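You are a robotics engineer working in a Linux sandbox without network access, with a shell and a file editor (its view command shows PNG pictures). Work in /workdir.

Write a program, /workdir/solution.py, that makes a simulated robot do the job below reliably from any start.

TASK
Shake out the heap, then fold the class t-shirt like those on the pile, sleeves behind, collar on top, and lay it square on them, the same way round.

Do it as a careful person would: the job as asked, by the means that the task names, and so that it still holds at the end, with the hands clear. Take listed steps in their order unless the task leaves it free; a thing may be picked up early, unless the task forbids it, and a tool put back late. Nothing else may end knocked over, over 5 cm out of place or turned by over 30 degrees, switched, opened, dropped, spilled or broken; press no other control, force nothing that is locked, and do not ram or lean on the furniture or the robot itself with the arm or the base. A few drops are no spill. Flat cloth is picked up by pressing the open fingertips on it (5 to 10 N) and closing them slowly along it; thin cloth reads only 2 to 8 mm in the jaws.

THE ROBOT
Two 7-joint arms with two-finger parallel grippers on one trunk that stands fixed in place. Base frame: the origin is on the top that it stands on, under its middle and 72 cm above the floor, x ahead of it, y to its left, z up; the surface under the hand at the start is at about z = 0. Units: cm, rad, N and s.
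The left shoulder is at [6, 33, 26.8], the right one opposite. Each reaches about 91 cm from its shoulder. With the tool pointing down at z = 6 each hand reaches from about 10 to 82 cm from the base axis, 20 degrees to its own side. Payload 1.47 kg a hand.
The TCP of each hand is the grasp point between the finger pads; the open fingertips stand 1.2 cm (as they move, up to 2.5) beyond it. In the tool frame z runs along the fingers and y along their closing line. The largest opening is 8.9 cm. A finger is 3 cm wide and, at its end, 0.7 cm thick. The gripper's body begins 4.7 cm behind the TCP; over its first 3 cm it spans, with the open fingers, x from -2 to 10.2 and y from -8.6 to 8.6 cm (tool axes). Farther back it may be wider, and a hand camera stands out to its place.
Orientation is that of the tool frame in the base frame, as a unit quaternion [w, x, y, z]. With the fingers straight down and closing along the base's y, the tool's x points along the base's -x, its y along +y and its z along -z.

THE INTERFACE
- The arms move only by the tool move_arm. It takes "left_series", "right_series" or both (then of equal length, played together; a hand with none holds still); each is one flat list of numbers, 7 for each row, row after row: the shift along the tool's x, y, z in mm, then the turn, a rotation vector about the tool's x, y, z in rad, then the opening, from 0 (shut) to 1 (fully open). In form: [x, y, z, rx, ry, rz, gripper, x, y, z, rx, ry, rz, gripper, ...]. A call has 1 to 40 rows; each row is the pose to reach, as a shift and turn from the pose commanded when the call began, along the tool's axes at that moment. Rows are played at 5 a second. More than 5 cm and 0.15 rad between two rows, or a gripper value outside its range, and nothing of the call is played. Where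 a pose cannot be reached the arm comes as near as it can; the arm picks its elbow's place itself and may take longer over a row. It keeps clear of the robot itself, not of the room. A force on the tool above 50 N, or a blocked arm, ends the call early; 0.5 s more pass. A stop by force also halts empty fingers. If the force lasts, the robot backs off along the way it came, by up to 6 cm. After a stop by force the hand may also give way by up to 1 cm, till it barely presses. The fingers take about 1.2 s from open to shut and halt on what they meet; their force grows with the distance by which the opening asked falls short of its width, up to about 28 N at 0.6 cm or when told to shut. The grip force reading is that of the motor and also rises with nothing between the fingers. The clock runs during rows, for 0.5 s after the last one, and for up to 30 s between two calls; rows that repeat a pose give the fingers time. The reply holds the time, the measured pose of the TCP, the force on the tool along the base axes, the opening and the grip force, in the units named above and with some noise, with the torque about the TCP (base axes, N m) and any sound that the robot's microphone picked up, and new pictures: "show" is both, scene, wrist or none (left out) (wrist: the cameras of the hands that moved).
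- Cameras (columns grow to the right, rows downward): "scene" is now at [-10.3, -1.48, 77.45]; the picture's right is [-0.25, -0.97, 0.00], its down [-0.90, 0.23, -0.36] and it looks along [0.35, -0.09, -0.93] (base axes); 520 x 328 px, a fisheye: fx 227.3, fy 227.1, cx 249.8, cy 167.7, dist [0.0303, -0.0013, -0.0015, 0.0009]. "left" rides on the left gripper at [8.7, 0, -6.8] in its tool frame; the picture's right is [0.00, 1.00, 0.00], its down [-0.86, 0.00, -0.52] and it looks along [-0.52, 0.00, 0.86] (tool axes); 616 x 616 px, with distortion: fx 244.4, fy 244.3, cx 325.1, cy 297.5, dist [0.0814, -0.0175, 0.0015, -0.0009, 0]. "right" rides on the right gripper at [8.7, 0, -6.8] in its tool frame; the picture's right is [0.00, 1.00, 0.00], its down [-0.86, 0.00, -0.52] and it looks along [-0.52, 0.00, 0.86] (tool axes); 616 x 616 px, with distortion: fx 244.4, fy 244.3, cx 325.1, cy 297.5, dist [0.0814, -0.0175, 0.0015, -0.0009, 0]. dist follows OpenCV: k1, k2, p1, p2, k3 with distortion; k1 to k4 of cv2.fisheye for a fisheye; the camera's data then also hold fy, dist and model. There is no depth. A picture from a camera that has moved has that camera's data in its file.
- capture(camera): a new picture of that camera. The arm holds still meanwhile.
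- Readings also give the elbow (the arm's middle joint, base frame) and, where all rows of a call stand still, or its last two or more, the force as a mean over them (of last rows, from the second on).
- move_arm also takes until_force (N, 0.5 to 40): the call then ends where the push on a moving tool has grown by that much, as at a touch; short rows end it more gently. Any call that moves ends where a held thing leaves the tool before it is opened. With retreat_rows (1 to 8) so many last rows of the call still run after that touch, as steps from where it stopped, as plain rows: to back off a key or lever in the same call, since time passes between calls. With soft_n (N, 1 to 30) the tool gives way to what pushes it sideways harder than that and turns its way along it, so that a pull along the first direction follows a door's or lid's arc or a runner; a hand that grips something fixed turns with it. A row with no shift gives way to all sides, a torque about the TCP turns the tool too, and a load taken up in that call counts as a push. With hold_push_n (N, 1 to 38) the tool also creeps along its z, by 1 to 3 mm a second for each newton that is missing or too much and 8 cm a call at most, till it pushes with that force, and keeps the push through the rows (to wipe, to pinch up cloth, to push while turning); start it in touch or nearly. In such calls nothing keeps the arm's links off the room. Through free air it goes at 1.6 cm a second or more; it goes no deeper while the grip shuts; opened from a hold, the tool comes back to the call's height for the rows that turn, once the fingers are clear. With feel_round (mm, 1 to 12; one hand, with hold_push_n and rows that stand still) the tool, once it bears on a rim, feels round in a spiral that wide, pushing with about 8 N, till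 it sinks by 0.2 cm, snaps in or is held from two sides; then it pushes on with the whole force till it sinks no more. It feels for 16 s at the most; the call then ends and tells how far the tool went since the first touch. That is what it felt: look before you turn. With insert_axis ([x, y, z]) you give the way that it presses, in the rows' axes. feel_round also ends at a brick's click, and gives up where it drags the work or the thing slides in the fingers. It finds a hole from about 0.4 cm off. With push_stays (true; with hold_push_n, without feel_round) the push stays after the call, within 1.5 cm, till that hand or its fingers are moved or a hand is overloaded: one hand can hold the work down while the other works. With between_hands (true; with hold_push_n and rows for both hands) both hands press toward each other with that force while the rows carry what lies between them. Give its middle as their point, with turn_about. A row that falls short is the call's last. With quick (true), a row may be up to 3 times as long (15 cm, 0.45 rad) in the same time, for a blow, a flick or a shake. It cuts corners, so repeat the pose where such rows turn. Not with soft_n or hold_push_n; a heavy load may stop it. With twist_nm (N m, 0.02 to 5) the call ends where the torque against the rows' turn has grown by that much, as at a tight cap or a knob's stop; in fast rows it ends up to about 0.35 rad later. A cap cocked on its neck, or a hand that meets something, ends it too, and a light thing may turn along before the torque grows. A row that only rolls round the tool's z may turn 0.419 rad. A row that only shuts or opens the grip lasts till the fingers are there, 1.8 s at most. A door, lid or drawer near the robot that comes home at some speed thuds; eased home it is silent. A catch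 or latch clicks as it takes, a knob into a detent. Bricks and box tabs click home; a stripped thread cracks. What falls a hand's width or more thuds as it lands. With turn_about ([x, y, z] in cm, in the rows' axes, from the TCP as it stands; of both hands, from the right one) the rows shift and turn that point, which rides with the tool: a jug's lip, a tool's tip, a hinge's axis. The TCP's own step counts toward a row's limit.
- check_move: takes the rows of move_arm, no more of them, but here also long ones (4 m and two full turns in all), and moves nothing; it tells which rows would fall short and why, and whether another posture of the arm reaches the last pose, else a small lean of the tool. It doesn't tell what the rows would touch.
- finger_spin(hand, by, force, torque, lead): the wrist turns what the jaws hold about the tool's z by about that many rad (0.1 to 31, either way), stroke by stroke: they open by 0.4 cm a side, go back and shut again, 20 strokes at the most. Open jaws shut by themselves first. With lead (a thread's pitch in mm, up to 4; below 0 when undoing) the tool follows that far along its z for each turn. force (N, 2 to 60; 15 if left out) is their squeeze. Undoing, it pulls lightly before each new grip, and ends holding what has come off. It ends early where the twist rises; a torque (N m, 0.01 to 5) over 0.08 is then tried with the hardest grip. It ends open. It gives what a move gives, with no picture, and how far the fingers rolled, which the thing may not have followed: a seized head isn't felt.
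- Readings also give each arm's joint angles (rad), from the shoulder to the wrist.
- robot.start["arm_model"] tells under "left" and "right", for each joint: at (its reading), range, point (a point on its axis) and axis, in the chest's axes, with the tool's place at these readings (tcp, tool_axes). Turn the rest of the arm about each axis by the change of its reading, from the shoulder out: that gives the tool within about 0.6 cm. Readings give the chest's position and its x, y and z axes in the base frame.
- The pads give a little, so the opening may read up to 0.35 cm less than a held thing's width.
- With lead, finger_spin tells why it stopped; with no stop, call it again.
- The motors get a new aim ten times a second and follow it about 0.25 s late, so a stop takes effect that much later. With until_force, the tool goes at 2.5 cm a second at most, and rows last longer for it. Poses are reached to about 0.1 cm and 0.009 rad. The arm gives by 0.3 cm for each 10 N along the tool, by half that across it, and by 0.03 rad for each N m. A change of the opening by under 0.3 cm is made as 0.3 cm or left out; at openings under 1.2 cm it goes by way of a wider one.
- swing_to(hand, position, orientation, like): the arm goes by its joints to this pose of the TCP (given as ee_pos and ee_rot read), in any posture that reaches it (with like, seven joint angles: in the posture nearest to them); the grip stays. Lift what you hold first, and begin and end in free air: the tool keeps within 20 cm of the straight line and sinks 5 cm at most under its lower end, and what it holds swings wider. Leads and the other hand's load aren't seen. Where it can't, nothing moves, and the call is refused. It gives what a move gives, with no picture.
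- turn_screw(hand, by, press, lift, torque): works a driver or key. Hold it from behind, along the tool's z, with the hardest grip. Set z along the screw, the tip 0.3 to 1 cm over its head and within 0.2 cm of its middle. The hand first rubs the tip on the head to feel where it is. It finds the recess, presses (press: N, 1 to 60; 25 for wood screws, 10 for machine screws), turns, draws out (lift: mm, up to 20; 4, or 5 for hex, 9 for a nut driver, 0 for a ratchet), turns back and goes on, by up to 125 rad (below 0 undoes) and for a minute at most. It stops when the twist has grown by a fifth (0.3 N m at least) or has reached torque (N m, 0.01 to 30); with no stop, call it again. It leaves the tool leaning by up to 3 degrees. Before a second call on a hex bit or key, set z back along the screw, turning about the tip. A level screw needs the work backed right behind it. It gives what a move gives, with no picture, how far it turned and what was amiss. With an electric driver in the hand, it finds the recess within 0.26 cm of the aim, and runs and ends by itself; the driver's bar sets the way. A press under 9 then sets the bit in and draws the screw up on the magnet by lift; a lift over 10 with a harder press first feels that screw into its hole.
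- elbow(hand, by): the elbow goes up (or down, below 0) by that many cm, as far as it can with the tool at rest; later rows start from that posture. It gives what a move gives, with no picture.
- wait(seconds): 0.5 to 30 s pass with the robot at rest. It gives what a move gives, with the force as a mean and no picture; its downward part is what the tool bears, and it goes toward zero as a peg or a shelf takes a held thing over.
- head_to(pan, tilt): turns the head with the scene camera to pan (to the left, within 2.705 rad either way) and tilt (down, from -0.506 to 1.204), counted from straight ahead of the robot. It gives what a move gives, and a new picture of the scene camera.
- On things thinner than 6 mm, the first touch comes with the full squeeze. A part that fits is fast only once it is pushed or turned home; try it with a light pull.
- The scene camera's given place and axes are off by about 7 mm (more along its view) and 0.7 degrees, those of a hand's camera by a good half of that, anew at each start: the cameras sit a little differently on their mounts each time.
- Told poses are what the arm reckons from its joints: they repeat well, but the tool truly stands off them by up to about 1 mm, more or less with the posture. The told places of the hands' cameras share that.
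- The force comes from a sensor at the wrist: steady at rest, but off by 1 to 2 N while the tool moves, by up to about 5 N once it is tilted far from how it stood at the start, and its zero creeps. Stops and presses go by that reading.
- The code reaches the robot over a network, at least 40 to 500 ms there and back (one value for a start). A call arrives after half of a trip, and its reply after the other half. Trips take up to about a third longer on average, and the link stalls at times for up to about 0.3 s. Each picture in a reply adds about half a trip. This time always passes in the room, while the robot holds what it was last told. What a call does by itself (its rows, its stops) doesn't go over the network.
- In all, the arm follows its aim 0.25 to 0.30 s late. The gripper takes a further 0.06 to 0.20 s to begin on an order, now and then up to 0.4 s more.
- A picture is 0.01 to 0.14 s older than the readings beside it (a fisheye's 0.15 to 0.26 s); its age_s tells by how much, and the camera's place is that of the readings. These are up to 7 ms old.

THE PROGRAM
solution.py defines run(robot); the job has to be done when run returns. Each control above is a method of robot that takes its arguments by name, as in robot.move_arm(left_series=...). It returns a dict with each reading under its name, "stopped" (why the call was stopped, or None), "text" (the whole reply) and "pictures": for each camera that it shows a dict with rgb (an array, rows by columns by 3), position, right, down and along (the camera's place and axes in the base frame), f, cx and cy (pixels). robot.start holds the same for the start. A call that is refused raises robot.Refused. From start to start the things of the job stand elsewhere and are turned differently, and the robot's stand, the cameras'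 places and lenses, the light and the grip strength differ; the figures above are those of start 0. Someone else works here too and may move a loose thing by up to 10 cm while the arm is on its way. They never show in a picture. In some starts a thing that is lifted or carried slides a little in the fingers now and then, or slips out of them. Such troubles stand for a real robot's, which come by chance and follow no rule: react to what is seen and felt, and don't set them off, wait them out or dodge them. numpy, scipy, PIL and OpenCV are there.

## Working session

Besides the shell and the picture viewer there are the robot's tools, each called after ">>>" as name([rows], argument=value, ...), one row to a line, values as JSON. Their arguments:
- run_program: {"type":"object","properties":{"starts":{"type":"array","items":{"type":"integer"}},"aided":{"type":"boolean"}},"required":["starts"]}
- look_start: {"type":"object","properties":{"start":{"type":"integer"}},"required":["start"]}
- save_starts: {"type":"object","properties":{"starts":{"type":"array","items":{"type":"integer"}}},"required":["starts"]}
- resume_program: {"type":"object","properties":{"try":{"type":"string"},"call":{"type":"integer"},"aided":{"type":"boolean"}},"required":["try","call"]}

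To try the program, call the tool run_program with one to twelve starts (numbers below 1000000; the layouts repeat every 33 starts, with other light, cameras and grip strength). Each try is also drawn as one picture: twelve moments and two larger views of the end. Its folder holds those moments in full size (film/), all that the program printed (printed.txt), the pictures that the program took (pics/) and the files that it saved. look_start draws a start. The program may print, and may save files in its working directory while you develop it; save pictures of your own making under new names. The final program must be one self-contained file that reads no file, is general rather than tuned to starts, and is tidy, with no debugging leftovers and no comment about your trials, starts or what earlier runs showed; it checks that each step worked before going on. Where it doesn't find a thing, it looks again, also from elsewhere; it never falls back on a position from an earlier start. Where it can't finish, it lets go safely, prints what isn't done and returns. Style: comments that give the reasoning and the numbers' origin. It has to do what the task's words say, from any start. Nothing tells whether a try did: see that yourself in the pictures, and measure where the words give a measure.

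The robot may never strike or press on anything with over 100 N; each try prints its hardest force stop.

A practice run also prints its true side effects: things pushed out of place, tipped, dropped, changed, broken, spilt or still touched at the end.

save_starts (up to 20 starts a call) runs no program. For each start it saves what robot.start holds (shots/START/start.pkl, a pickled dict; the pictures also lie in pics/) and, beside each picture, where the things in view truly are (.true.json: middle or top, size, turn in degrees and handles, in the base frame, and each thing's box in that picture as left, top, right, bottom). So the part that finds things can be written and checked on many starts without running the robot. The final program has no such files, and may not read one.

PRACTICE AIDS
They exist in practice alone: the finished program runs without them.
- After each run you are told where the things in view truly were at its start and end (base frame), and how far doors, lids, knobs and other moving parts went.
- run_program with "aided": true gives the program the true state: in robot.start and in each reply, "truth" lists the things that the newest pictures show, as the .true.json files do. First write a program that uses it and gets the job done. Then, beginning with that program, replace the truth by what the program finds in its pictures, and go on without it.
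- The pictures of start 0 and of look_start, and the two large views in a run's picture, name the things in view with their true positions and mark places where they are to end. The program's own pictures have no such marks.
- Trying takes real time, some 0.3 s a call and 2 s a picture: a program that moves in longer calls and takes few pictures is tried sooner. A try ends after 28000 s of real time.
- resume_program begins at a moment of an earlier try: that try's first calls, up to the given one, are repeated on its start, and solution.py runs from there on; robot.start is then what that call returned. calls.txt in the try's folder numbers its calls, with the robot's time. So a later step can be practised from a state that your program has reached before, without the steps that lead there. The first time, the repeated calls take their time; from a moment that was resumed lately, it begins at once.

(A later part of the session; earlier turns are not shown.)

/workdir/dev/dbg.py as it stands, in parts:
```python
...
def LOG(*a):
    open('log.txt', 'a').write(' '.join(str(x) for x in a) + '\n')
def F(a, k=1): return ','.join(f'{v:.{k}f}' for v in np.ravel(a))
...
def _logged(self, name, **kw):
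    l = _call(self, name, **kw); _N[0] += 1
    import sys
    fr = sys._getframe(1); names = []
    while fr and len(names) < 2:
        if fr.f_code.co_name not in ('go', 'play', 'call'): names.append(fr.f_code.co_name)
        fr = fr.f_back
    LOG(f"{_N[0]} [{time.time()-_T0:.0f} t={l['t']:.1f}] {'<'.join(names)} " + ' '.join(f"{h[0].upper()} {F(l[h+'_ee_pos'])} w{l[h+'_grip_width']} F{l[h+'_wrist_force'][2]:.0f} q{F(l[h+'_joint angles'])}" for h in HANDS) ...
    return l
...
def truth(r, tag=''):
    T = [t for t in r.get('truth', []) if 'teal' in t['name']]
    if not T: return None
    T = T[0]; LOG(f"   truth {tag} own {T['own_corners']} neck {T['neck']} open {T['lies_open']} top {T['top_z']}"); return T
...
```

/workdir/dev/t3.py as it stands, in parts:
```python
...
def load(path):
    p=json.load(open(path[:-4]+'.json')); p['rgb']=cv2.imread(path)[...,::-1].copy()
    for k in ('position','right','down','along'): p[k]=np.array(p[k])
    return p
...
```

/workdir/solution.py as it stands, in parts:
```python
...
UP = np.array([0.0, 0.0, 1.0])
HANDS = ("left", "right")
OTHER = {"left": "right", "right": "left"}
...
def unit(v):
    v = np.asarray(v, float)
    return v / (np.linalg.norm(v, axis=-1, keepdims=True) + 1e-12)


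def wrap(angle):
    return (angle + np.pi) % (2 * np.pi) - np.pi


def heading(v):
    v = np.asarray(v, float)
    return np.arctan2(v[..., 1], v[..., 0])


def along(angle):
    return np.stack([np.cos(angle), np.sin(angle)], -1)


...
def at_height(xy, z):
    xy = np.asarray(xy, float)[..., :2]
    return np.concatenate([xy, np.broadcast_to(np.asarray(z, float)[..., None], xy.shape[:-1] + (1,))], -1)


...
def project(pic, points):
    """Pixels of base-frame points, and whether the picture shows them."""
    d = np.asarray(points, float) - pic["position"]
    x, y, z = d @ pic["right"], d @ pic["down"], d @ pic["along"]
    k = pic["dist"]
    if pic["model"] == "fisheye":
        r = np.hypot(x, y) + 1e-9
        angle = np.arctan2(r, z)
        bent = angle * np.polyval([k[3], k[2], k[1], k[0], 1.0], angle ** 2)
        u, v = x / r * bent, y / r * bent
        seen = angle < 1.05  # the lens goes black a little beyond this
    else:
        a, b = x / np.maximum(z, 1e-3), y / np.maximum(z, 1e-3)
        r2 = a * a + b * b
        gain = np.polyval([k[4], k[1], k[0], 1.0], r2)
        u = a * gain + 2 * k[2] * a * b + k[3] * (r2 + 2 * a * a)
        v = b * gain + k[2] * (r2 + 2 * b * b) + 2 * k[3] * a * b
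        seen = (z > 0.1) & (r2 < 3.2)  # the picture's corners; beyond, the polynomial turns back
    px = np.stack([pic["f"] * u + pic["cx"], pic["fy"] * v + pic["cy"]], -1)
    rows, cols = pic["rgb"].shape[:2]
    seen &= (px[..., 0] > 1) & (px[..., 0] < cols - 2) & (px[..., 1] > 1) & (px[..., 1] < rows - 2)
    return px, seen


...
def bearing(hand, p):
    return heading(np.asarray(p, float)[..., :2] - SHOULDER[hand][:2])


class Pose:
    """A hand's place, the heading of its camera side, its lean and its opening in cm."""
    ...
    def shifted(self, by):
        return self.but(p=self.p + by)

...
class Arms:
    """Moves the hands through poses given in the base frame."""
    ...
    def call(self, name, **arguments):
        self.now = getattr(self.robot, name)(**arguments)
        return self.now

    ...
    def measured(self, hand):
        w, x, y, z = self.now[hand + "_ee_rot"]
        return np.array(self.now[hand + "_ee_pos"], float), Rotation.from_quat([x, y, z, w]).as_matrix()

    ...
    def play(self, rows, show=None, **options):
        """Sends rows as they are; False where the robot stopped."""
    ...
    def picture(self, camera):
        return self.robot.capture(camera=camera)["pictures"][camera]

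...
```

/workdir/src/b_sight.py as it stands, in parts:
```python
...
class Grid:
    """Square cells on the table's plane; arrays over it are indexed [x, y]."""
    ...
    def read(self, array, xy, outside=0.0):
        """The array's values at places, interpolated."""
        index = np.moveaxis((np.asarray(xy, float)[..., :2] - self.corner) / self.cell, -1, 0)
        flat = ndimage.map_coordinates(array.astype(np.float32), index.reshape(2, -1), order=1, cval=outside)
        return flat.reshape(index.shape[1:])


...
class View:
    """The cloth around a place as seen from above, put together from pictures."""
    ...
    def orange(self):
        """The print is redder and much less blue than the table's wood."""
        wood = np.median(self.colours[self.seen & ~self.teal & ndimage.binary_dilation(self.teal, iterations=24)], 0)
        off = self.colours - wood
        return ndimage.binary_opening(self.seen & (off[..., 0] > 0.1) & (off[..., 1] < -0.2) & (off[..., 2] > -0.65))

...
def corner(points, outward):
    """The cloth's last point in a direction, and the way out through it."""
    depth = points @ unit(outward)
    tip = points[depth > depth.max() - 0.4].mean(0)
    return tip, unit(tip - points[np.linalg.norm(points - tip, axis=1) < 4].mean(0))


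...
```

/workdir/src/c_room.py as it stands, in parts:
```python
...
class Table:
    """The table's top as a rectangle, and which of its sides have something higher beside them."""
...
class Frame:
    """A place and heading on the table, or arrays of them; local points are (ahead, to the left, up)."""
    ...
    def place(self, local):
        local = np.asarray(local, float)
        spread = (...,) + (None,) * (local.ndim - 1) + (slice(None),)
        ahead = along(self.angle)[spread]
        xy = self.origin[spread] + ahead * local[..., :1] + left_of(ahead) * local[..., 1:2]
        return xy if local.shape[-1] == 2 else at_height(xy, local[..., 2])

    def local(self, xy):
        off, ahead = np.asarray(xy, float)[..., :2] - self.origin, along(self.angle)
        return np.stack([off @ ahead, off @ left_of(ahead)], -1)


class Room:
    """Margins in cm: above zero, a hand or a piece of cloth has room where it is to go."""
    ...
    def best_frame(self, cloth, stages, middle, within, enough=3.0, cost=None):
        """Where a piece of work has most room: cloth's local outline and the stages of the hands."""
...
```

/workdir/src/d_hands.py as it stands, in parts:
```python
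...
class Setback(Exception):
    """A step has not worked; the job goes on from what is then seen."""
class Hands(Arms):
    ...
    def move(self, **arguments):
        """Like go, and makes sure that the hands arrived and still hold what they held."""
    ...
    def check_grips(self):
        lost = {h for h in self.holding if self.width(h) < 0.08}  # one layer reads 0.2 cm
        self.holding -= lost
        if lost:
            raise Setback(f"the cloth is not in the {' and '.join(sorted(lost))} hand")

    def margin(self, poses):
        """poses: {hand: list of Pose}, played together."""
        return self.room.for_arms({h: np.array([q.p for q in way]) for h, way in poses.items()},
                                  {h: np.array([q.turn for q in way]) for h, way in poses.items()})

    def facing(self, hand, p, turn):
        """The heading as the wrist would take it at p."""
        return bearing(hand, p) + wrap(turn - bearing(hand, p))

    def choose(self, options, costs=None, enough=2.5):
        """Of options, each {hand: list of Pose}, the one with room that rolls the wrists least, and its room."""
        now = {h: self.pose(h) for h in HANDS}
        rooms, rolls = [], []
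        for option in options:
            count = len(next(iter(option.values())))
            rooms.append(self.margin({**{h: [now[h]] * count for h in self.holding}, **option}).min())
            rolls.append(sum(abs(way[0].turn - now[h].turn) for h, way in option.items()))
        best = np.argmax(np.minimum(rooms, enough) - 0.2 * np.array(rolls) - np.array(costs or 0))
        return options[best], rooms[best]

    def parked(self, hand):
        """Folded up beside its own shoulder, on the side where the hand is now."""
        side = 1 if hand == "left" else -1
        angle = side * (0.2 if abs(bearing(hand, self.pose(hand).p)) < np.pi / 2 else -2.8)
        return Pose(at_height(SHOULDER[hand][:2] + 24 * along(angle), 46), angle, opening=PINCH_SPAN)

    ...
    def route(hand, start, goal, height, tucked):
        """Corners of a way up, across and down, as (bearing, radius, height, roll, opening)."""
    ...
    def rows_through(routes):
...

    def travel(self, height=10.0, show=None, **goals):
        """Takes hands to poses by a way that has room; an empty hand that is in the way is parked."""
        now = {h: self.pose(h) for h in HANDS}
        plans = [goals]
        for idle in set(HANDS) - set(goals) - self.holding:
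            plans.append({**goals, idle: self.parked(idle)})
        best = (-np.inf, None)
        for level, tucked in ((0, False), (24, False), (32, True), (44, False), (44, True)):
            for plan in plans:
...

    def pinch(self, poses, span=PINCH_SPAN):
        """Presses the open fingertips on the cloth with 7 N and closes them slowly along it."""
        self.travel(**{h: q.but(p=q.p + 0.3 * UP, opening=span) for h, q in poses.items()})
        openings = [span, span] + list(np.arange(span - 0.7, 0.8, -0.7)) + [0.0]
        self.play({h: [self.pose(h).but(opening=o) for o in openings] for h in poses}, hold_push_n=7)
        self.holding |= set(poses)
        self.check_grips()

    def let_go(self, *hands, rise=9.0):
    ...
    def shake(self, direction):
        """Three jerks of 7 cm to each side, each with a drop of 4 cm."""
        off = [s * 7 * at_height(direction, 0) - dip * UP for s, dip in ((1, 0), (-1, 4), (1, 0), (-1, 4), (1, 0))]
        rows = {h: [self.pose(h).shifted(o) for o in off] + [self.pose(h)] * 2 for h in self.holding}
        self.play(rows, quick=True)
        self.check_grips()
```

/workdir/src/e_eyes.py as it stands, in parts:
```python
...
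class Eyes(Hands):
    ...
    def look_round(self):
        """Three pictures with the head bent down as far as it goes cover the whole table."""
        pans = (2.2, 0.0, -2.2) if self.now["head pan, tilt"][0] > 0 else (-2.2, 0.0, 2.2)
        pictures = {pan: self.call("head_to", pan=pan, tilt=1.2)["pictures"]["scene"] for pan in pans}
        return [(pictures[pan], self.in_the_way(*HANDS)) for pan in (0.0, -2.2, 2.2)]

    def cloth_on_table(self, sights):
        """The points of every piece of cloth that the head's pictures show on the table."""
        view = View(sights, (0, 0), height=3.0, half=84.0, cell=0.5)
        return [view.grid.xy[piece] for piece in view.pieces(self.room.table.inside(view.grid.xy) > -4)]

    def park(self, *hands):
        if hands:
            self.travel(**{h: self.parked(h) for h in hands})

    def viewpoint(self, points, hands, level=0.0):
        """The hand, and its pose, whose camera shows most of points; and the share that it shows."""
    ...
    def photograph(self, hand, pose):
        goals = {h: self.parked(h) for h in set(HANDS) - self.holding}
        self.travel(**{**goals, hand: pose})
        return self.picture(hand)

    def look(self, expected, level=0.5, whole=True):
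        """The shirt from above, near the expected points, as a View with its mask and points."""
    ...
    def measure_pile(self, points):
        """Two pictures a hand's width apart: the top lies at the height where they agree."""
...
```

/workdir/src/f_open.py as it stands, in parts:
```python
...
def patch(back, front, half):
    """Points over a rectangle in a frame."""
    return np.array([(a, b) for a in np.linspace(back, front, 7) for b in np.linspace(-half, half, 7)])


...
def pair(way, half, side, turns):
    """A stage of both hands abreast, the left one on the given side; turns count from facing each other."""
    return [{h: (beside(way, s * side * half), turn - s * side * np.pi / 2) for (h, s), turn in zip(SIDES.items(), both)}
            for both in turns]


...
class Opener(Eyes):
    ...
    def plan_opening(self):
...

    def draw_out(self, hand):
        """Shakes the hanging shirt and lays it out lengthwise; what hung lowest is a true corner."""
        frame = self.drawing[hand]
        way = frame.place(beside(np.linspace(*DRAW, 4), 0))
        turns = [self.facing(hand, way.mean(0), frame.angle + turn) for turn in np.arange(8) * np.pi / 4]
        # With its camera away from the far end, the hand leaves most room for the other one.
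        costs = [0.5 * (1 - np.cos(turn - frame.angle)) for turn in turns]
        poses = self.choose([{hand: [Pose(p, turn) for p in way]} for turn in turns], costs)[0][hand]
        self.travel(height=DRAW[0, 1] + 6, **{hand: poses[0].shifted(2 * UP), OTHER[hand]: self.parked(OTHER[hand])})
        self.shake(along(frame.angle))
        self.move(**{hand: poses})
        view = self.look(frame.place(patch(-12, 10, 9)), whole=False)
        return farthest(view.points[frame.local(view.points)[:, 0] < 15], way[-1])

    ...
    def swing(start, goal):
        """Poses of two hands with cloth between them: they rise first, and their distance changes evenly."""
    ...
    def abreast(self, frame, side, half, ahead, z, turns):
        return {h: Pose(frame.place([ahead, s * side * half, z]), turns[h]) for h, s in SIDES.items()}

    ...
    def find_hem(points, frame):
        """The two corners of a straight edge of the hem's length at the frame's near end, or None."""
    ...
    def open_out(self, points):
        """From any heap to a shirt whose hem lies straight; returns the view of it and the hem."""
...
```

```bash
cd /workdir; cat > src/g_lay.py <<'E'


# ---------------------------------------------------------------- laying it flat

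class Layer(Opener):
    def survey(self):
        """Draws the arms in, then finds the table and the pile; returns the points of the heap."""
        self.play(self.rows_through({h: self.route(h, self.pose(h), self.parked(h), 46, False) for h in HANDS}), quick=True)
        for hand in HANDS:
            self.call("elbow", hand=hand, by=20)
        sights = self.look_round()
        self.room = Room(Table(sights))
        pieces = self.cloth_on_table(sights)
        pieces.sort(key=lambda points: -len(points) / np.prod(box(points)[2:]))
        for k, points in enumerate(pieces):
            self.pile = self.measure_pile(points)
            if self.pile:
                self.room.pile = self.pile.frame.origin
                return max(pieces[:k] + pieces[k + 1:], key=len)
        raise Setback("no pile")

    def lay_by_hem(self, view, hem, plans, way):
        """Lifts the shirt by the corners of its hem, shakes it and lays it down on its print."""
        edge, length = hem
        face_up = view.area(view.orange() & view.mask) > 2
        half = length / 2 - 1.9
        options, sides = [], []
        for side in (1, -1):
            # The face that lay below comes to look back from the hem; the face that looks ahead is laid below.
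            laid = side if face_up else -side
            frame = plans[laid]
            for both in IN_OR_OUT:
                turns, ends = {}, {}
                for (h, s), turn in zip(SIDES.items(), both):
                    turns[h] = self.facing(h, edge.place([INSET, s * side * half]), edge.angle + turn - s * side * np.pi / 2)
                    ends[h] = turns[h] + wrap(frame.angle - edge.angle + np.pi * (side != laid))
                start = self.abreast(edge, side, half, INSET, TOUCH, turns)
                ways = self.swing(start, self.abreast(frame, laid, half, way[0][0] + 4, way[0][1] + 5, ends))
                for ahead, z in way:
                    for h, pose in self.abreast(frame, laid, half, ahead, z, ends).items():
                        ways[h].append(pose)
                options.append({h: [start[h]] + ways[h] for h in HANDS})
                sides.append(laid)
        ways, room = self.choose(options)
        if room < -2:
            raise Setback("there is no room to lift the shirt by its hem")
        frame = plans[sides[[option is ways for option in options].index(True)]]
        self.pinch({h: ways[h][0] for h in HANDS})
        self.move(**{h: ways[h][1:-len(way)] for h in HANDS})
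        self.shake(along(frame.angle))
        self.move(**{h: ways[h][-len(way):] for h in HANDS})
        return frame
E
cat >> dev/dbg.py <<'E'
_V = [0]
def snap(view, tag, marks=(), half=32):
    c = view.colours; g = np.exp(c[..., 2]); im = np.clip(np.stack([g * np.exp(c[..., 1]), g, g * np.exp(c[..., 0])], -1) * 1.15, 0, 255).astype('u1')
    im[~view.seen] = 40
    if hasattr(view, 'mask'):
        im[view.mask & ~ndimage.binary_erosion(view.mask)] = (255, 255, 0); im[view.mask & view.orange()] = (0, 90, 255)
    im = np.ascontiguousarray(im)
    for m in marks:
        i = (np.asarray(m)[:2] - view.grid.corner) / view.grid.cell; cv2.circle(im, (int(i[1]), int(i[0])), 2, (0, 0, 255), -1)
    n = im.shape[0] // 2; k = min(n, int(half / view.grid.cell)); im = im[n - k:n + k, n - k:n + k][::-1, ::-1]
    _V[0] += 1; cv2.imwrite(f'v{_V[0]:02d}_{tag}.png', im)
if 'Eyes' in globals():
    _look = Eyes.look
    def _looked(self, *a, **k):
        import sys
        view = _look(self, *a, **k); T = truth(self.robot.capture(camera='scene') if False else self.shot, 'look') if hasattr(self, 'shot') else None
        snap(view, f'{_N[0]}' + sys._getframe(1).f_code.co_name[:5], T['own_corners'] + [T['neck']] if T else ()); return view
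    Eyes.look = _looked
    def _picture(self, camera):
        self.shot = self.robot.capture(camera=camera); _N[0] += 1; return self.shot['pictures'][camera]
    Arms.picture = _picture
    _choose = Hands.choose
    def _chosen(self, *a, **k):
        import sys
        o, r = _choose(self, *a, **k)
        if r < 2: LOG('   room', sys._getframe(1).f_code.co_name, round(float(r), 1))
        return o, r
    Hands.choose = _chosen
def guarded(f):
    def run(robot):
        import traceback
        try: f(robot)
        except Exception: LOG(traceback.format_exc())
    return run
E
cat > dev/e9.py <<'E'

def _outline(pts, step=5):
    pts = np.array(pts, float); pts = np.r_[pts, pts[::-1] * [1, -1]]
    return np.concatenate([np.linspace(a, b, max(1, int(np.linalg.norm(b - a) / step)), endpoint=False) for a, b in zip(pts, np.roll(pts, -1, 0))])
def fold_over(j, start, end, across, lean=0.0, span=PINCH_SPAN):
    d = unit(end - start); L = np.linalg.norm(end - start); options = []
    for h in HANDS:
        for t in ((1, -1) if across else (0, 2)):
            turn = j.facing(h, start, heading(d) + t * np.pi / 2)
            options.append({h: [Pose(at_height(start + d * L * s, TOUCH + z), turn, lean=-d * lean * s) for s, z in ((0, 0), (.15, .28 * L), (.5, .45 * L), (.85, .28 * L), (1, .8))]})
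    o, room = j.choose(options); ((h, way),) = o.items()
    j.pinch({h: way[0]}, span); j.move(**{h: way[1:]}, step=3); j.let_go(h)
def carry(j, edge, length):
    p = edge.place([INSET, 0]); pile = j.pile; options = []
    for h in HANDS:
        for t in (1, -1):
            t0 = j.facing(h, p, edge.angle + t * np.pi / 2)
            up = [Pose(edge.place([a, 0, z]), t0) for a, z in ((INSET, TOUCH), (INSET + 3, 12), (length - 6, length + 1), (length - 4, length + 14))]
            t1 = j.facing(h, pile.frame.origin, pile.frame.angle + np.pi + t * np.pi / 2)
            top = pile.length / 2
            down = [Pose(pile.frame.place([a, 0, pile.height + z]), t1) for a, z in ((top, length + 6), (top, length + 1), (INSET - top, TOUCH + 1))]
            options.append({h: up + down})
    o, room = j.choose(options); ((h, way),) = o.items()
    j.pinch({h: way[0]}); j.move(**{h: way[1:4]}, show='scene')
    j.call('head_to', pan=-2.4 if pile.frame.origin[0] < 0 else 0, tilt=1.2)
    j.travel(height=38, **{h: way[4]}, show='both'); j.move(**{h: way[5:]}, step=3, show='both'); j.let_go(h)
    j.park(OTHER[h])
    hand, pose, _ = j.viewpoint(pile.frame.origin + 14 * along(np.arange(12) * np.pi / 6), HANDS, level=3.0)
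    pic = j.photograph(hand, pose); snap(View([(pic, ())], pile.frame.origin, pile.height + 1.5, half=20, cell=.125), 'end'); LOG(j.shot.get('truth'))
@guarded
def run(robot):
    j = Layer(robot); sid = ident(robot); V = {1: 2, 3: 3, 4: 2, 5: 3, 0: 2, 2: 3}.get(sid, (sid or 0) % 2); G = V < 2
    heap = j.survey(); p = j.pile
    LOG('pile', F(p.frame.origin), F(np.degrees(p.frame.angle)), F([p.length, p.width, p.height]), 'variant', V, [t for t in j.shot.get('truth', []) if 'fold' in t['name']][-1:])
    j.plan_opening()
    way = [(-2, 42), (25, 15), (7, 3.5)] if G else [(-2, 42), (38.5, 3.2)]; L = 23 if G else 40
    cloth = np.r_[_outline([(0, 4), (3, 15), (7, 23), (15, 20), (15, 15), (L, 15)]), patch(5, L - 3, 9)]
    plans = {}
    for side in (1, -1):
        ah = L - 2
        stages = [pair(way, HEM / 2, side, IN_OR_OUT)] + [[{h: (np.array(w), t)} for h in HANDS for t in QUARTERS] for s in (1, -1) for w in ([(7, s * 19.5, 2.7), (7, -s * 2, 3)], [(ah, s * 13.5, 2.7), (ah, s * 5.4, 3)])]
        plans[side], m = j.room.best_frame(cloth, stages, j.zone, 20, enough=5); LOG('final', side, F(plans[side].origin), F(np.degrees(wrap(plans[side].angle))), round(m, 1))
    LOG('zone', j.zone, 'spread', F(j.spreading[0].origin), F(np.degrees(wrap(j.spreading[0].angle))), j.spreading[1], 'draw', [(F(f.origin), F(np.degrees(wrap(f.angle)))) for f in j.drawing.values()])
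    j.call('head_to', pan=0 if j.zone[0] > 0 else -2.7, tilt=1.2)
    view, hem = j.open_out(heap)
    frame = j.lay_by_hem(view, hem, plans, way)
    if V == 2:
        P = {h: j.pose(h) for h in HANDS}
        for h in HANDS:
            d = unit(P[OTHER[h]].p - P[h].p)
            j.move(**{h: [P[h].shifted(d * 8 * s + UP * z) for s, z in ((.15, 3), (.5, 4), (.85, 3), (1, .5))]}, step=3); j.let_go(h); j.park(h)
    else: j.let_go(*HANDS)
    area = frame.place(cloth); view = j.look(area)
    if V == 2: edge, width = Frame(frame.place([40, 0]), frame.angle + np.pi), 30
    else: edge, width = j.find_hem(view.points, Frame(frame.origin, frame.angle + np.pi))
    loc = edge.local(view.points); top = loc[:, 0].max(); LOG('laid', F(frame.local(edge.origin)), F(np.degrees(wrap(edge.angle - frame.angle - np.pi))), 'width', F(width), 'top', F(top), 'span', F([loc[:, 1].min(), loc[:, 1].max()]), 'area', view.area(view.mask))
    W = 9.2
    def corners():
        for s in (1, -1):
            b = width / 2 - INSET; fold_over(j, edge.place([2, s * b]), edge.place([2, s * (2 * W - b)]), across=V != 1)
        return j.look(area)
    def sleeves(view):
        for s in (1, -1):
            tip, out = corner(view.points, along(edge.angle + s * np.pi / 2)); a, b = edge.local(tip); a -= 2; b -= s * 2
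            fold_over(j, edge.place([a, b]), edge.place([a, s * 2 * W - b + s * 1.5]), across=V != 1)
        return j.look(area)
    if V == 0: sleeves(corners())
    elif V == 2: sleeves(view)
    else: sleeves(view); corners()
    if not G:
        fold_over(j, edge.place([INSET, 0]), edge.place([2 * (top - 22.5) - INSET - 1.5, 0]), True)
    view = j.look(area); loc = edge.local(view.points); a0 = np.percentile(loc[np.abs(loc[:, 1]) < 2, 0], .5)
    LOG('packet', F(box(view.points)[2:]))
    carry(j, Frame(edge.place([a0, 0]), edge.angle), top - a0)
E
cat > dev/mock.py <<'E'
import sys,pickle,os,json,re,glob,time
S=int(sys.argv[1]); os.makedirs('/tmp/mock',exist_ok=True)
code=open('/workdir/solution.py').read(); os.chdir('/tmp/mock'); os.system('rm -f *')
exec(code)
tabs=pickle.load(open('/workdir/dev/tabs.pkl','rb'))
famA=S in (0,2,7,11,14,28)
PF=Frame((29.5,-9.5),-2.2) if famA else Frame((-23,-8),-.8)
CL=[np.array([43,-38.] if famA else [20,2.])+along(np.arange(12)*np.pi/6)*[9,11]]
def inside(poly,xy):
    g=Grid((0,0),100,.25); im=np.zeros(g.xy.shape[:2],'u1'); cv2.fillPoly(im,[np.round((poly-g.corner)/.25)[:,::-1].astype('i4')],1); i=np.clip(((xy-g.corner)/.25).astype(int),0,799); return im[i[...,0],i[...,1]]>0
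class Rob:
    class Refused(Exception): pass
    def __init__(s):
        s.start=pickle.load(open(f'/workdir/shots/{S}/start.pkl','rb')); s.now=dict(s.start); s.a=Arms(s); s.turn={h:s.a.pose(h).turn for h in HANDS}; s.t0=time.process_time(); s.T=0
    def reply(s,dt): s.T+=dt; s.now=dict(s.now,t=s.T+time.process_time()-s.t0,stopped=None,text=''); return s.now
    def move_arm(s,show=None,quick=False,**k):
        s.a.now=s.now; s.now=dict(s.now)
        for h in HANDS:
            if h+'_series' not in k: continue
            rows=np.reshape(k[h+'_series'],(-1,7)); p,ax=s.a.measured(h); lim=3 if quick else 1
            d=np.diff(np.r_[np.zeros((1,7)),rows],axis=0); assert np.linalg.norm(d[:,:3],axis=1).max()<=50*lim and len(rows)<=40
            prev=Rotation.identity()
            for r in rows:
                R=Rotation.from_rotvec(r[3:6]); assert (prev.inv()*R).magnitude()<=.15*lim,(prev.inv()*R).magnitude(); prev=R
                A=ax@R.as_matrix(); s.turn[h]+=wrap(heading(A[:,0])-s.turn[h]); q=p+ax@r[:3]/10
                if abs(s.turn[h]-bearing(h,q))>3.05 and s.T>4: LOG('!! roll',h,s.turn[h]-bearing(h,q))
            x,y,z,w=Rotation.from_matrix(A).as_quat(); s.now[h+'_ee_pos']=list(q); s.now[h+'_ee_rot']=[w,x,y,z]; s.now[h+'_grip_width']=round(max(rows[-1,6]*8.9,.4),1)
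            s.now[h+'_joint angles']=[0]*6+[(s.turn[h]-bearing(h,q))*SIDES[h]]
        return s.reply(len(rows)*.2+.8)
    def elbow(s,**k): return s.reply(1)
    def wait(s,seconds): return s.reply(seconds)
    def head_to(s,**k): return s.reply(2)
    def capture(s,camera):
        s.a.now=s.now; p,ax=s.a.measured(camera); pic=dict(s.start['pictures'][camera]); pic.update(position=p+ax@[8.7,0,-6.8],right=ax@[0,1,0],down=ax@unit([-.86,0,-.52]),along=ax@unit([-.52,0,.86]),dist=[0]*5)
        v,u=np.mgrid[:616,:616]; rays=pic['along']+((u-pic['cx'])/pic['f'])[...,None]*pic['right']+((v-pic['cy'])/pic['fy'])[...,None]*pic['down']
        hit=lambda z:(pic['position']+rays*((z-pic['position'][2])/np.minimum(rays[...,2:],-.05)))[...,:2]
        im=np.zeros((616,616,3),'u1')+np.array([190,150,85],'u1'); im[inside(CL[0],hit(.5))]=(45,100,80)
        l=np.abs(PF.local(hit(6.3))); im[(l[...,0]<11.4)&(l[...,1]<9.4)]=(45,100,80); l=np.abs(PF.local(hit(6.3))+[5,0]); im[(l[...,0]<3)&(l[...,1]<4)]=(210,130,40)
        pic['rgb']=im; return dict(s.reply(.4),pictures={camera:pic})
def sym(p): p=np.array(p,float); return np.r_[p,p[::-1]*[1,-1]]
def tinit(self,v): self.__dict__.update(tabs[S])
Table.__init__=tinit
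Eyes.cloth_on_table=lambda self,s:[Grid(CL[0].mean(0),8,1).xy.reshape(-1,2)[::2],PF.place(patch(-11,11,9)).repeat(9,0)]
def hook(cls,name,f):
    o=getattr(cls,name)
    def g(self,*a,**k): f(self,*a,**k); return o(self,*a,**k)
    setattr(cls,name,g)
hook(Opener,'draw_out',lambda j,h:CL.__setitem__(0,j.drawing[h].place(sym([(-5,1),(5,7),(30,2)]))))
cnt=[0]
def sp(j):
    cnt[0]+=1; CL[0]=j.spreading[0].place(sym([(-1,15),(18,15),(24,22),(27,20)]) if cnt[0]>1 else np.array([(1,8),(22,22),(27,20),(27,-20),(22,-22)]))
hook(Opener,'spread',sp)
o=Layer.lay_by_hem
def lay(j,view,hem,plans,way,*a):
    f=o(j,view,hem,plans,way,*a); CL[0]=f.place(sym([(0,4),(3,15),(7,23),(15,20),(15,15),(23 if len(way)==3 else 40,15)])); return f
Layer.lay_by_hem=lay
ident=lambda r:S
run(Rob())
E
cat src/*.py dev/dbg.py dev/e9.py > solution.py; time python3 dev/mock.py 1; cut -c1-150 /tmp/mock/log.txt | sed 's/q0.0,0.0,0.0,0.0,0.0,0.0,/r/g'
```

```text
1 [0 t=3.8] survey<run L 29.5,37.8,46.0 w3.0 F0 r-0.0 R 29.5,-37.8,46.0 w3.0 F0 r-0.0  
2 [0 t=4.8] survey<run L 29.5,37.8,46.0 w3.0 F0 r-0.0 R 29.5,-37.8,46.0 w3.0 F0 r-0.0  
3 [0 t=5.8] survey<run L 29.5,37.8,46.0 w3.0 F0 r-0.0 R 29.5,-37.8,46.0 w3.0 F0 r-0.0  
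4 [0 t=7.8] look_round<survey L 29.5,37.8,46.0 w3.0 F0 r-0.0 R 29.5,-37.8,46.0 w3.0 F0 r-0.0  
5 [0 t=9.8] look_round<survey L 29.5,37.8,46.0 w3.0 F0 r-0.0 R 29.5,-37.8,46.0 w3.0 F0 r-0.0  
6 [0 t=11.8] look_round<survey L 29.5,37.8,46.0 w3.0 F0 r-0.0 R 29.5,-37.8,46.0 w3.0 F0 r-0.0  
7 [0 t=17.1] travel<photograph L 29.5,37.8,46.0 w3.0 F0 r-0.0 R -26.0,-8.0,29.0 w3.0 F0 r2.5  
9 [0 t=19.1] travel<photograph L 29.5,37.8,46.0 w3.0 F0 r-0.0 R -26.0,1.0,29.0 w3.0 F0 r2.3  
pile -23.0,-8.0 -45.8 22.7,18.7,6.3 variant 2 []
final 1 13.0,8.8 -39.3 -0.1
final -1 36.4,8.6 -125.7 0.2
zone [28. -6.] spread 21.4,-18.9 60.0 1 draw [('22.9,9.1', '162.1'), ('22.3,4.2', '-32.9')]
11 [5 t=26.3] run<run L 29.5,37.8,46.0 w3.0 F0 r-0.0 R -26.0,1.0,29.0 w3.0 F0 r2.3  
12 [5 t=30.7] travel<photograph L 29.5,37.8,46.0 w3.0 F0 r-0.0 R 9.5,1.0,26.0 w3.0 F0 r1.5  
14 [5 t=33.7] travel<pinch L 29.5,37.8,46.0 w3.0 F0 r-0.0 R 21.3,9.3,3.1 w4.0 F0 r1.5  
15 [5 t=35.9] pinch<take_corner L 29.5,37.8,46.0 w3.0 F0 r-0.0 R 21.3,9.3,3.1 w0.4 F0 r1.5  
16 [5 t=40.7] travel<draw_out L 29.5,37.8,46.0 w3.0 F0 r-0.0 R 20.7,5.3,52.0 w0.4 F0 r-0.6  
17 [5 t=42.9] shake<draw_out L 29.5,37.8,46.0 w3.0 F0 r-0.0 R 20.7,5.3,52.0 w0.4 F0 r-0.6  
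18 [5 t=46.3] move<draw_out L 29.5,37.8,46.0 w3.0 F0 r-0.0 R 47.5,-12.0,15.0 w0.4 F0 r-1.3  
19 [5 t=49.3] travel<photograph L 18.5,4.8,26.0 w3.0 F0 r1.2 R 47.5,-12.0,15.0 w0.4 F0 r-1.3  
21 [6 t=52.1] travel<pinch L 19.8,6.2,3.1 w3.0 F0 r2.0 R 47.5,-12.0,15.0 w0.4 F0 r-1.3  
22 [6 t=54.1] pinch<take_corner L 19.8,6.2,3.1 w0.4 F0 r2.0 R 47.5,-12.0,15.0 w0.4 F0 r-1.3  
23 [6 t=57.7] move<spread L 8.0,-8.8,43.0 w0.4 F0 r2.6 R 36.8,-25.4,43.0 w0.4 F0 r-2.4  
24 [6 t=58.7] move<spread L 4.6,-6.9,43.0 w0.4 F0 r2.7 R 40.1,-27.4,43.0 w0.4 F0 r-2.5  
25 [6 t=59.7] move<spread L 4.6,-6.9,43.0 w0.4 F0 r2.7 R 40.1,-27.4,43.0 w0.4 F0 r-2.5  
26 [6 t=61.9] shake<spread L 4.6,-6.9,43.0 w0.4 F0 r2.7 R 40.1,-27.4,43.0 w0.4 F0 r-2.5  
27 [6 t=65.0] move<spread L 16.1,13.0,8.0 w0.4 F0 r2.1 R 51.6,-7.5,8.0 w0.4 F0 r-2.1  
28 [6 t=66.4] move<let_go L 16.1,13.0,17.0 w3.0 F0 r2.1 R 51.6,-7.5,17.0 w3.0 F0 r-2.1  
29 [6 t=69.6] travel<photograph L 25.0,-11.0,36.0 w3.0 F0 r1.9 R 29.5,-37.8,46.0 w3.0 F0 r-0.0  
31 [6 t=75.3] travel<pinch L 50.4,-8.4,3.1 w3.0 F0 r2.5 R 16.6,-12.4,3.1 w3.0 F0 r1.7  
32 [6 t=77.3] pinch<take_corners L 50.4,-8.4,3.1 w0.4 F0 r2.5 R 16.6,-12.4,3.1 w0.4 F0 r1.7  
   room spread 0.4
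33 [6 t=81.9] move<spread L 7.7,-8.6,43.0 w0.4 F0 r2.6 R 37.1,-25.6,43.0 w0.4 F0 r2.3  
34 [6 t=82.9] move<spread L 4.6,-6.9,43.0 w0.4 F0 r2.7 R 40.1,-27.4,43.0 w0.4 F0 r2.3  
35 [6 t=83.9] move<spread L 4.6,-6.9,43.0 w0.4 F0 r2.7 R 40.1,-27.4,43.0 w0.4 F0 r2.3  
36 [6 t=86.1] shake<spread L 4.6,-6.9,43.0 w0.4 F0 r2.7 R 40.1,-27.4,43.0 w0.4 F0 r2.3  
37 [6 t=89.1] move<spread L 16.1,13.0,8.0 w0.4 F0 r2.1 R 51.6,-7.5,8.0 w0.4 F0 r2.6  
38 [6 t=90.5] move<let_go L 16.1,13.0,17.0 w3.0 F0 r2.1 R 51.6,-7.5,17.0 w3.0 F0 r2.6  
39 [6 t=94.1] travel<photograph L 25.0,-11.0,36.0 w3.0 F0 r1.9 R 29.5,-37.8,46.0 w3.0 F0 r-0.0  
   room lay_by_hem 0.1
41 [6 t=103.5] travel<pinch L 32.9,-24.4,3.1 w3.0 F0 r-2.5 R 24.7,-36.8,35.5 w3.0 F0 r-0.0  
42 [6 t=107.5] travel<pinch L 32.9,-24.4,3.1 w3.0 F0 r-2.5 R 11.0,-11.6,3.1 w3.0 F0 r1.9  
43 [6 t=109.5] pinch<lay_by_hem L 32.9,-24.4,3.1 w0.4 F0 r-2.5 R 11.0,-11.6,3.1 w0.4 F0 r1.9  
44 [6 t=114.0] move<lay_by_hem L 22.6,17.4,47.0 w0.4 F0 r-1.5 R 6.5,-2.3,47.0 w0.4 F0 r0.7  
45 [6 t=116.2] shake<lay_by_hem L 22.6,17.4,47.0 w0.4 F0 r-1.5 R 6.5,-2.3,47.0 w0.4 F0 r0.7  
46 [6 t=119.8] move<lay_by_hem L 50.8,-5.7,3.2 w0.4 F0 r-1.5 R 34.7,-25.4,3.2 w0.4 F0 r-0.6  
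47 [6 t=121.6] move<run L 45.8,-11.9,3.7 w0.4 F0 r-1.4 R 34.7,-25.4,3.2 w0.4 F0 r-0.6  
48 [6 t=123.0] move<let_go L 45.8,-11.9,12.7 w3.0 F0 r-1.4 R 34.7,-25.4,3.2 w0.4 F0 r-0.6  
49 [6 t=127.2] travel<park L 29.5,37.8,46.0 w3.0 F0 r0.0 R 34.7,-25.4,3.2 w0.4 F0 r-0.6  
50 [6 t=129.0] move<run L 29.5,37.8,46.0 w3.0 F0 r0.0 R 39.8,-19.2,3.7 w0.4 F0 r-0.5  
51 [6 t=130.4] move<let_go L 29.5,37.8,46.0 w3.0 F0 r0.0 R 39.8,-19.2,12.7 w3.0 F0 r-0.5  
52 [6 t=133.4] travel<park L 29.5,37.8,46.0 w3.0 F0 r0.0 R 29.5,-37.8,46.0 w3.0 F0 r-0.0  
53 [6 t=136.4] travel<photograph L 29.5,37.8,46.0 w3.0 F0 r0.0 R 27.3,-2.5,36.0 w3.0 F0 r1.7  
laid 40.0,-0.0 0.0 width 30.0 top 40.1 span -23.1,22.8 area 1312.4375
55 [6 t=142.3] travel<pinch L 7.3,-13.1,3.1 w3.0 F0 r0.9 R 29.5,-37.8,46.0 w3.0 F0 r-0.0  
56 [6 t=144.3] pinch<fold_over L 7.3,-13.1,3.1 w0.4 F0 r0.9 R 29.5,-37.8,46.0 w3.0 F0 r-0.0  
57 [6 t=147.5] move<fold_over L 20.8,3.4,3.6 w0.4 F0 r0.4 R 29.5,-37.8,46.0 w3.0 F0 r-0.0  
58 [6 t=148.9] move<let_go L 20.8,3.4,12.6 w3.0 F0 r0.4 R 29.5,-37.8,46.0 w3.0 F0 r-0.0  
59 [6 t=151.3] travel<pinch L 33.4,19.1,3.1 w3.0 F0 r-0.2 R 29.5,-37.8,46.0 w3.0 F0 r-0.0  
60 [6 t=153.3] pinch<fold_over L 33.4,19.1,3.1 w0.4 F0 r-0.2 R 29.5,-37.8,46.0 w3.0 F0 r-0.0  
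61 [6 t=156.5] move<fold_over L 19.6,2.2,3.6 w0.4 F0 r0.5 R 29.5,-37.8,46.0 w3.0 F0 r-0.0  
62 [6 t=157.9] move<let_go L 19.6,2.2,12.6 w3.0 F0 r0.5 R 29.5,-37.8,46.0 w3.0 F0 r-0.0  
63 [6 t=160.1] travel<photograph L 27.3,-2.5,36.0 w3.0 F0 r0.2 R 29.5,-37.8,46.0 w3.0 F0 r-0.0  
   room fold_over 1.6
65 [7 t=164.3] travel<pinch L 27.3,-2.5,36.0 w3.0 F0 r0.2 R 42.7,-15.5,3.1 w3.0 F0 r-0.4  
66 [7 t=166.3] pinch<fold_over L 27.3,-2.5,36.0 w3.0 F0 r0.2 R 42.7,-15.5,3.1 w0.4 F0 r-0.4  
67 [7 t=170.1] move<fold_over L 27.3,-2.5,36.0 w3.0 F0 r0.2 R 19.1,3.8,3.6 w0.4 F0 r0.3  
68 [7 t=171.5] move<let_go L 27.3,-2.5,36.0 w3.0 F0 r0.2 R 19.1,3.8,12.6 w3.0 F0 r0.3  
Traceback (most recent call last):
  File "<string>", line 1076, in run
  File "<string>", line 1150, in run
  File "<string>", line 1060, in _looked
  File "<string>", line 719, in look
  File "<string>", line 709, in photograph
  File "<string>", line 609, in travel
Setback: there is no room for the hands to pass

real	0m7.709s
user	0m7.341s
sys	0m0.339s
```

```bash
cd /workdir; python3 - <<'E'
s=open('src/d_hands.py').read()
old=s[s.index('    def travel(self'):s.index('    def pinch')]
new='''    def ways_to(self, goals, height):
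        """Rows of both hands, the most direct first: low or high, wide or tucked in, together or in turn."""
        now = {h: self.pose(h) for h in HANDS}
        for level, tucked in ((0, ()), (24, ()), (32, HANDS), (44, ()), (44, HANDS[:1]), (44, HANDS[1:]), (44, HANDS)):
            routes = {h: self.route(h, now[h], goals[h], max(level, height), h in tucked) for h in goals}
            for order in [[tuple(goals)]] + ([[(h,), (OTHER[h],)] for h in HANDS] if len(goals) == 2 else []):
                rows = {h: [now[h]] for h in HANDS}
                for group in order:
                    part = self.rows_through({h: routes[h] for h in group})
                    for h in HANDS:
                        rows[h] += part.get(h, rows[h][-1:] * len(part[group[0]]))
                yield rows

    def travel(self, height=10.0, **goals):
        """Takes hands to poses by a way that has room; an empty hand with nothing to do is parked."""
        for idle in set(HANDS) - set(goals) - self.holding:
            if np.linalg.norm(self.parked(idle).p - self.pose(idle).p) > 1:
                goals[idle] = self.parked(idle)
        if not goals:
            return
        best, room = None, -np.inf
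        for rows in self.ways_to(goals, height):
            margins = self.margin(rows)
            if margins.min() > room + 0.3:
                best, room = rows, margins.min()
            if room > min(margins[0], margins[-1], 2.0) - 0.5:  # no way has more room than its ends
                break
        else:
            if room < -1.5:
                raise Setback("there is no room for the hands to pass")
        went = self.play({h: best[h][1:] + [goals[h]] for h in goals}, quick=True)
        self.check_grips()
        if not went or any(np.linalg.norm(self.measured(h)[0] - goals[h].p) > 2 for h in goals):
            raise Setback(self.now["stopped"] or "a hand fell short of where it was sent")

'''
s=s.replace(old,new)
s=s.replace('''        rooms, rolls = [], []
        for option in options:
            count = len(next(iter(option.values())))
            rooms.append(self.margin({**{h: [now[h]] * count for h in self.holding}, **option}).min())
            rolls.append(sum(abs(way[0].turn - now[h].turn) for h, way in option.items()))
        best = np.argmax(np.minimum(rooms, enough) - 0.2 * np.array(rolls) - np.array(costs or 0))
        return options[best], rooms[best]
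''','''        rooms, scores = [], []
        for option in options:
            count = len(next(iter(option.values())))
            margins = np.minimum(self.margin({**{h: [now[h]] * count for h in self.holding}, **option}), enough)
            rooms.append(margins.min())
            scores.append(margins.min() + margins.mean() - 0.2 * sum(abs(w[0].turn - now[h].turn) for h, w in option.items()))
        best = np.argmax(np.subtract(scores, costs or 0))
        return options[best], rooms[best]
''')
open('src/d_hands.py','w').write(s)
s=open('src/e_eyes.py').read()
s=s.replace('''    def park(self, *hands):
        if hands:
            self.travel(**{h: self.parked(h) for h in hands})

''','')
s=s.replace('''        goals = {h: self.parked(h) for h in set(HANDS) - self.holding}
        self.travel(**{**goals, hand: pose})
''','''        self.travel(**{hand: pose})
''')
open('src/e_eyes.py','w').write(s)
s=open('src/f_open.py').read()
s=s.replace(", OTHER[hand]: self.parked(OTHER[hand])})","})")
open('src/f_open.py','w').write(s)
s=open('dev/e9.py').read()
s=s.replace("; j.park(h)","; j.travel()").replace("    j.park(OTHER[h])\n","").replace("**{h: way[4]}, show='both')","**{h: way[4]}); j.robot.capture(camera='scene')")
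open('dev/e9.py','w').write(s)
E
cat src/*.py dev/dbg.py dev/e9.py > solution.py; for s in 0 2 7 11 14 28 1 10 6 17 20 25; do echo "== $s"; python3 dev/mock.py $s; grep -v '^[0-9]' /tmp/mock/log.txt | grep -v '^pile\|^laid\|^packet\|^None\|File' | tr '\n' ';' | cut -c1-420; echo; grep '^[0-9]' /tmp/mock/log.txt | tail -1 | cut -c1-50; done
```

```text
== 0
final 1 -40.4,0.5 32.9 -3.8;final -1 -10.4,0.1 162.1 -1.2;zone [-36.   8.] spread -5.0,32.7 -159.3 -1 draw [('-32.3,15.2', '95.7'), ('-29.8,-11.0', '-12.1')];   room spread -4.6;Traceback (most recent call last):;    def g(self,*a,**k): f(self,*a,**k); return o(self,*a,**k);                                               ~^^^^^^^^^^^^^;Setback: there is no room to lift the shirt with both hands;;

22 [8 t=58.4] pinch<take_corner L -32.9,-10.2,3.1 
== 2
final 1 -29.1,4.7 77.9 -4.2;final -1 -15.4,-8.4 144.3 -2.8;zone [-34.   8.] spread -4.2,31.3 -159.3 -1 draw [('-32.9,15.2', '95.7'), ('-29.3,-10.1', '-9.3')];   room spread -4.7;Traceback (most recent call last):;    def g(self,*a,**k): f(self,*a,**k); return o(self,*a,**k);                                               ~^^^^^^^^^^^^^;Setback: there is no room to lift the shirt with both hands;;

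22 [7 t=58.0] pinch<take_corner L -32.5,-9.4,3.1 w
== 7
final 1 -38.4,0.6 9.3 2.2;final -1 -16.6,2.7 162.1 1.5;zone [-34.   8.] spread -4.2,31.3 -159.3 -1 draw [('-32.9,15.2', '95.7'), ('-29.3,-10.1', '-9.3')];   room spread -4.7;Traceback (most recent call last):;    def g(self,*a,**k): f(self,*a,**k); return o(self,*a,**k);                                               ~^^^^^^^^^^^^^;Setback: there is no room to lift the shirt with both hands;;

22 [7 t=58.5] pinch<take_corner L -32.5,-9.4,3.1 w
== 11
final 1 -38.4,0.6 9.3 2.2;final -1 -16.6,2.7 162.1 1.5;zone [-34.   8.] spread -4.2,31.3 -159.3 -1 draw [('-32.9,15.2', '95.7'), ('-29.3,-10.1', '-9.3')];   room spread -4.7;Traceback (most recent call last):;    def g(self,*a,**k): f(self,*a,**k); return o(self,*a,**k);                                               ~^^^^^^^^^^^^^;Setback: there is no room to lift the shirt with both hands;;

22 [8 t=59.8] pinch<take_corner L -32.5,-9.4,3.1 w
== 14
final 1 -38.6,3.4 2.9 2.3;final -1 -16.6,1.5 162.1 2.1;zone [-30.   4.] spread -39.2,3.3 2.9 1 draw [('-29.5,14.1', '99.3'), ('-29.3,-10.1', '-9.3')];   room spread -0.1;   room spread -0.1;   room lay_by_hem -0.4;Traceback (most recent call last):;TypeError: cannot unpack non-iterable NoneType object;;

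47 [7 t=113.8] travel<photograph L -16.6,25.0,46.0
== 28
final 1 -38.4,0.6 9.3 2.2;final -1 -16.6,2.7 162.1 1.5;zone [-34.   8.] spread -4.2,31.3 -159.3 -1 draw [('-32.9,15.2', '95.7'), ('-29.3,-10.1', '-9.3')];   room spread -4.7;Traceback (most recent call last):;    def g(self,*a,**k): f(self,*a,**k); return o(self,*a,**k);                                               ~^^^^^^^^^^^^^;Setback: there is no room to lift the shirt with both hands;;

22 [8 t=59.6] pinch<take_corner L -32.5,-9.4,3.1 w
== 1
final 1 13.0,8.8 -39.3 -0.1;final -1 36.4,8.6 -125.7 0.2;zone [28. -6.] spread 21.4,-18.9 60.0 1 draw [('22.9,9.1', '162.1'), ('22.3,4.2', '-32.9')];   room spread 0.4;   room lay_by_hem 0.1;   room fold_over 1.6;   room carry 0.9;Traceback (most recent call last):;    s.a.now=s.now; p,ax=s.a.measured(camera); pic=dict(s.start['pictures'][camera]); pic.update(position=p+ax@[8.7,0,-6.8],right=ax@[0,1,0],down=ax@unit([

75 [7 t=189.6] travel<carry L 29.5,37.8,46.0 w3.0 
== 10
final 1 12.5,-4.3 30.0 2.4;final -1 35.2,-6.5 159.3 3.5;zone [26.  6.] spread 34.9,14.4 -140.7 -1 draw [('15.7,12.4', '165.0'), ('15.8,-11.2', '27.1')];Traceback (most recent call last):;Setback: there is no room for the hands to pass;;

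11 [5 t=26.3] run<run L 29.5,37.8,46.0 w3.0 F0 q0.
== 6
final 1 16.8,-5.1 27.1 4.8;final -1 36.0,5.9 -162.1 4.5;zone [28. -2.] spread 36.5,-10.6 147.1 -1 draw [('15.2,11.2', '-27.1'), ('19.0,3.8', '-77.9')];Traceback (most recent call last):;TypeError: cannot unpack non-iterable NoneType object;;

47 [7 t=121.0] travel<photograph L 25.0,0.6,26.0 w
== 17
final 1 12.5,-4.3 30.0 2.4;final -1 35.2,-6.5 159.3 3.5;zone [26.  6.] spread 34.9,14.4 -140.7 -1 draw [('15.7,12.4', '165.0'), ('15.8,-11.2', '27.1')];Traceback (most recent call last):;Setback: there is no room for the hands to pass;;

11 [6 t=27.0] run<run L 29.5,37.8,46.0 w3.0 F0 q0.
== 20
final 1 15.1,-4.6 24.3 4.3;final -1 36.0,-5.9 162.1 4.5;zone [28.  2.] spread 39.5,7.2 -150.0 -1 draw [('24.7,12.1', '170.7'), ('19.5,3.9', '-80.7')];   room spread 1.5;Traceback (most recent call last):;TypeError: cannot unpack non-iterable NoneType object;;

47 [7 t=117.3] travel<photograph L 23.6,0.6,26.0 w
== 25
final 1 14.5,-5.2 24.3 3.8;final -1 36.1,7.8 -155.7 4.0;zone [26. -4.] spread 34.9,-13.8 140.7 -1 draw [('13.3,-8.9', '50.7'), ('18.7,3.3', '-80.7')];Traceback (most recent call last):;TypeError: cannot unpack non-iterable NoneType object;;

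48 [8 t=118.0] travel<photograph L 23.0,-0.0,26.0 
```

```bash
cd /workdir; cat >> dev/dbg.py <<'E'
if 'Hands' in globals():
    _travel = Hands.travel
    def _travelled(self, height=10.0, **goals):
        try: _travel(self, height, **goals)
        except Setback as e:
            if 'no room' in str(e):
                LOG('   goals', {h: (F(q.p), F(q.turn)) for h, q in goals.items()})
                for rows in self.ways_to(goals, height):
                    m = self.margin(rows); k = m.argmin(); LOG('   way', F([m[0], m[-1], m[k]]), k, len(m), {h: (F(rows[h][k].p), F(rows[h][k].turn)) for h in HANDS})
            raise
    Hands.travel = _travelled
E
cat src/*.py dev/dbg.py dev/e9.py > solution.py; python3 dev/mock.py 10; tail -32 /tmp/mock/log.txt | cut -c1-160 | grep -v File
```

```text
1 [0 t=3.8] survey<run L 29.5,37.8,46.0 w3.0 F0 q0.0,0.0,0.0,0.0,0.0,0.0,-0.0 R 29.5,-37.8,46.0 w3.0 F0 q0.0,0.0,0.0,0.0,0.0,0.0,-0.0  
2 [0 t=4.8] survey<run L 29.5,37.8,46.0 w3.0 F0 q0.0,0.0,0.0,0.0,0.0,0.0,-0.0 R 29.5,-37.8,46.0 w3.0 F0 q0.0,0.0,0.0,0.0,0.0,0.0,-0.0  
3 [0 t=5.8] survey<run L 29.5,37.8,46.0 w3.0 F0 q0.0,0.0,0.0,0.0,0.0,0.0,-0.0 R 29.5,-37.8,46.0 w3.0 F0 q0.0,0.0,0.0,0.0,0.0,0.0,-0.0  
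4 [0 t=7.8] look_round<survey L 29.5,37.8,46.0 w3.0 F0 q0.0,0.0,0.0,0.0,0.0,0.0,-0.0 R 29.5,-37.8,46.0 w3.0 F0 q0.0,0.0,0.0,0.0,0.0,0.0,-0.0  
5 [0 t=9.8] look_round<survey L 29.5,37.8,46.0 w3.0 F0 q0.0,0.0,0.0,0.0,0.0,0.0,-0.0 R 29.5,-37.8,46.0 w3.0 F0 q0.0,0.0,0.0,0.0,0.0,0.0,-0.0  
6 [0 t=11.8] look_round<survey L 29.5,37.8,46.0 w3.0 F0 q0.0,0.0,0.0,0.0,0.0,0.0,-0.0 R 29.5,-37.8,46.0 w3.0 F0 q0.0,0.0,0.0,0.0,0.0,0.0,-0.0  
7 [0 t=17.0] travel<_travelled L 29.5,37.8,46.0 w3.0 F0 q0.0,0.0,0.0,0.0,0.0,0.0,-0.0 R -26.0,-8.0,29.0 w3.0 F0 q0.0,0.0,0.0,0.0,0.0,0.0,2.5  
9 [0 t=19.0] travel<_travelled L 29.5,37.8,46.0 w3.0 F0 q0.0,0.0,0.0,0.0,0.0,0.0,-0.0 R -26.0,1.0,29.0 w3.0 F0 q0.0,0.0,0.0,0.0,0.0,0.0,2.3  
pile -23.0,-8.0 -45.8 22.7,18.7,6.3 variant 0 []
final 1 12.5,-4.3 30.0 2.4
final -1 35.2,-6.5 159.3 3.5
zone [26.  6.] spread 34.9,14.4 -140.7 -1 draw [('15.7,12.4', '165.0'), ('15.8,-11.2', '27.1')]
11 [6 t=26.9] run<run L 29.5,37.8,46.0 w3.0 F0 q0.0,0.0,0.0,0.0,0.0,0.0,-0.0 R -26.0,1.0,29.0 w3.0 F0 q0.0,0.0,0.0,0.0,0.0,0.0,2.3  
   goals {'right': ('9.5,1.0,26.0', '0.0')}
   way 3.5,8.8,-5.6 3 10 {'left': ('29.5,37.8,46.0', '0.2'), 'right': ('-13.2,4.9,28.0', '0.0')}
   way 3.5,8.8,-5.6 3 10 {'left': ('29.5,37.8,46.0', '0.2'), 'right': ('-13.2,4.9,28.0', '0.0')}
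   way 3.5,8.8,-6.1 7 18 {'left': ('29.5,37.8,46.0', '0.2'), 'right': ('-6.0,-20.3,32.0', '0.0')}
   way 3.5,8.8,-5.2 5 17 {'left': ('29.5,37.8,46.0', '0.2'), 'right': ('-17.5,4.1,44.0', '0.0')}
   way 3.5,8.8,-5.2 5 17 {'left': ('29.5,37.8,46.0', '0.2'), 'right': ('-17.5,4.1,44.0', '0.0')}
   way 3.5,8.8,-2.3 3 22 {'left': ('29.5,37.8,46.0', '0.2'), 'right': ('-26.0,1.0,44.0', '0.0')}
   way 3.5,8.8,-2.3 3 22 {'left': ('29.5,37.8,46.0', '0.2'), 'right': ('-26.0,1.0,44.0', '0.0')}
Traceback (most recent call last):
Setback: there is no room for the hands to pass
```

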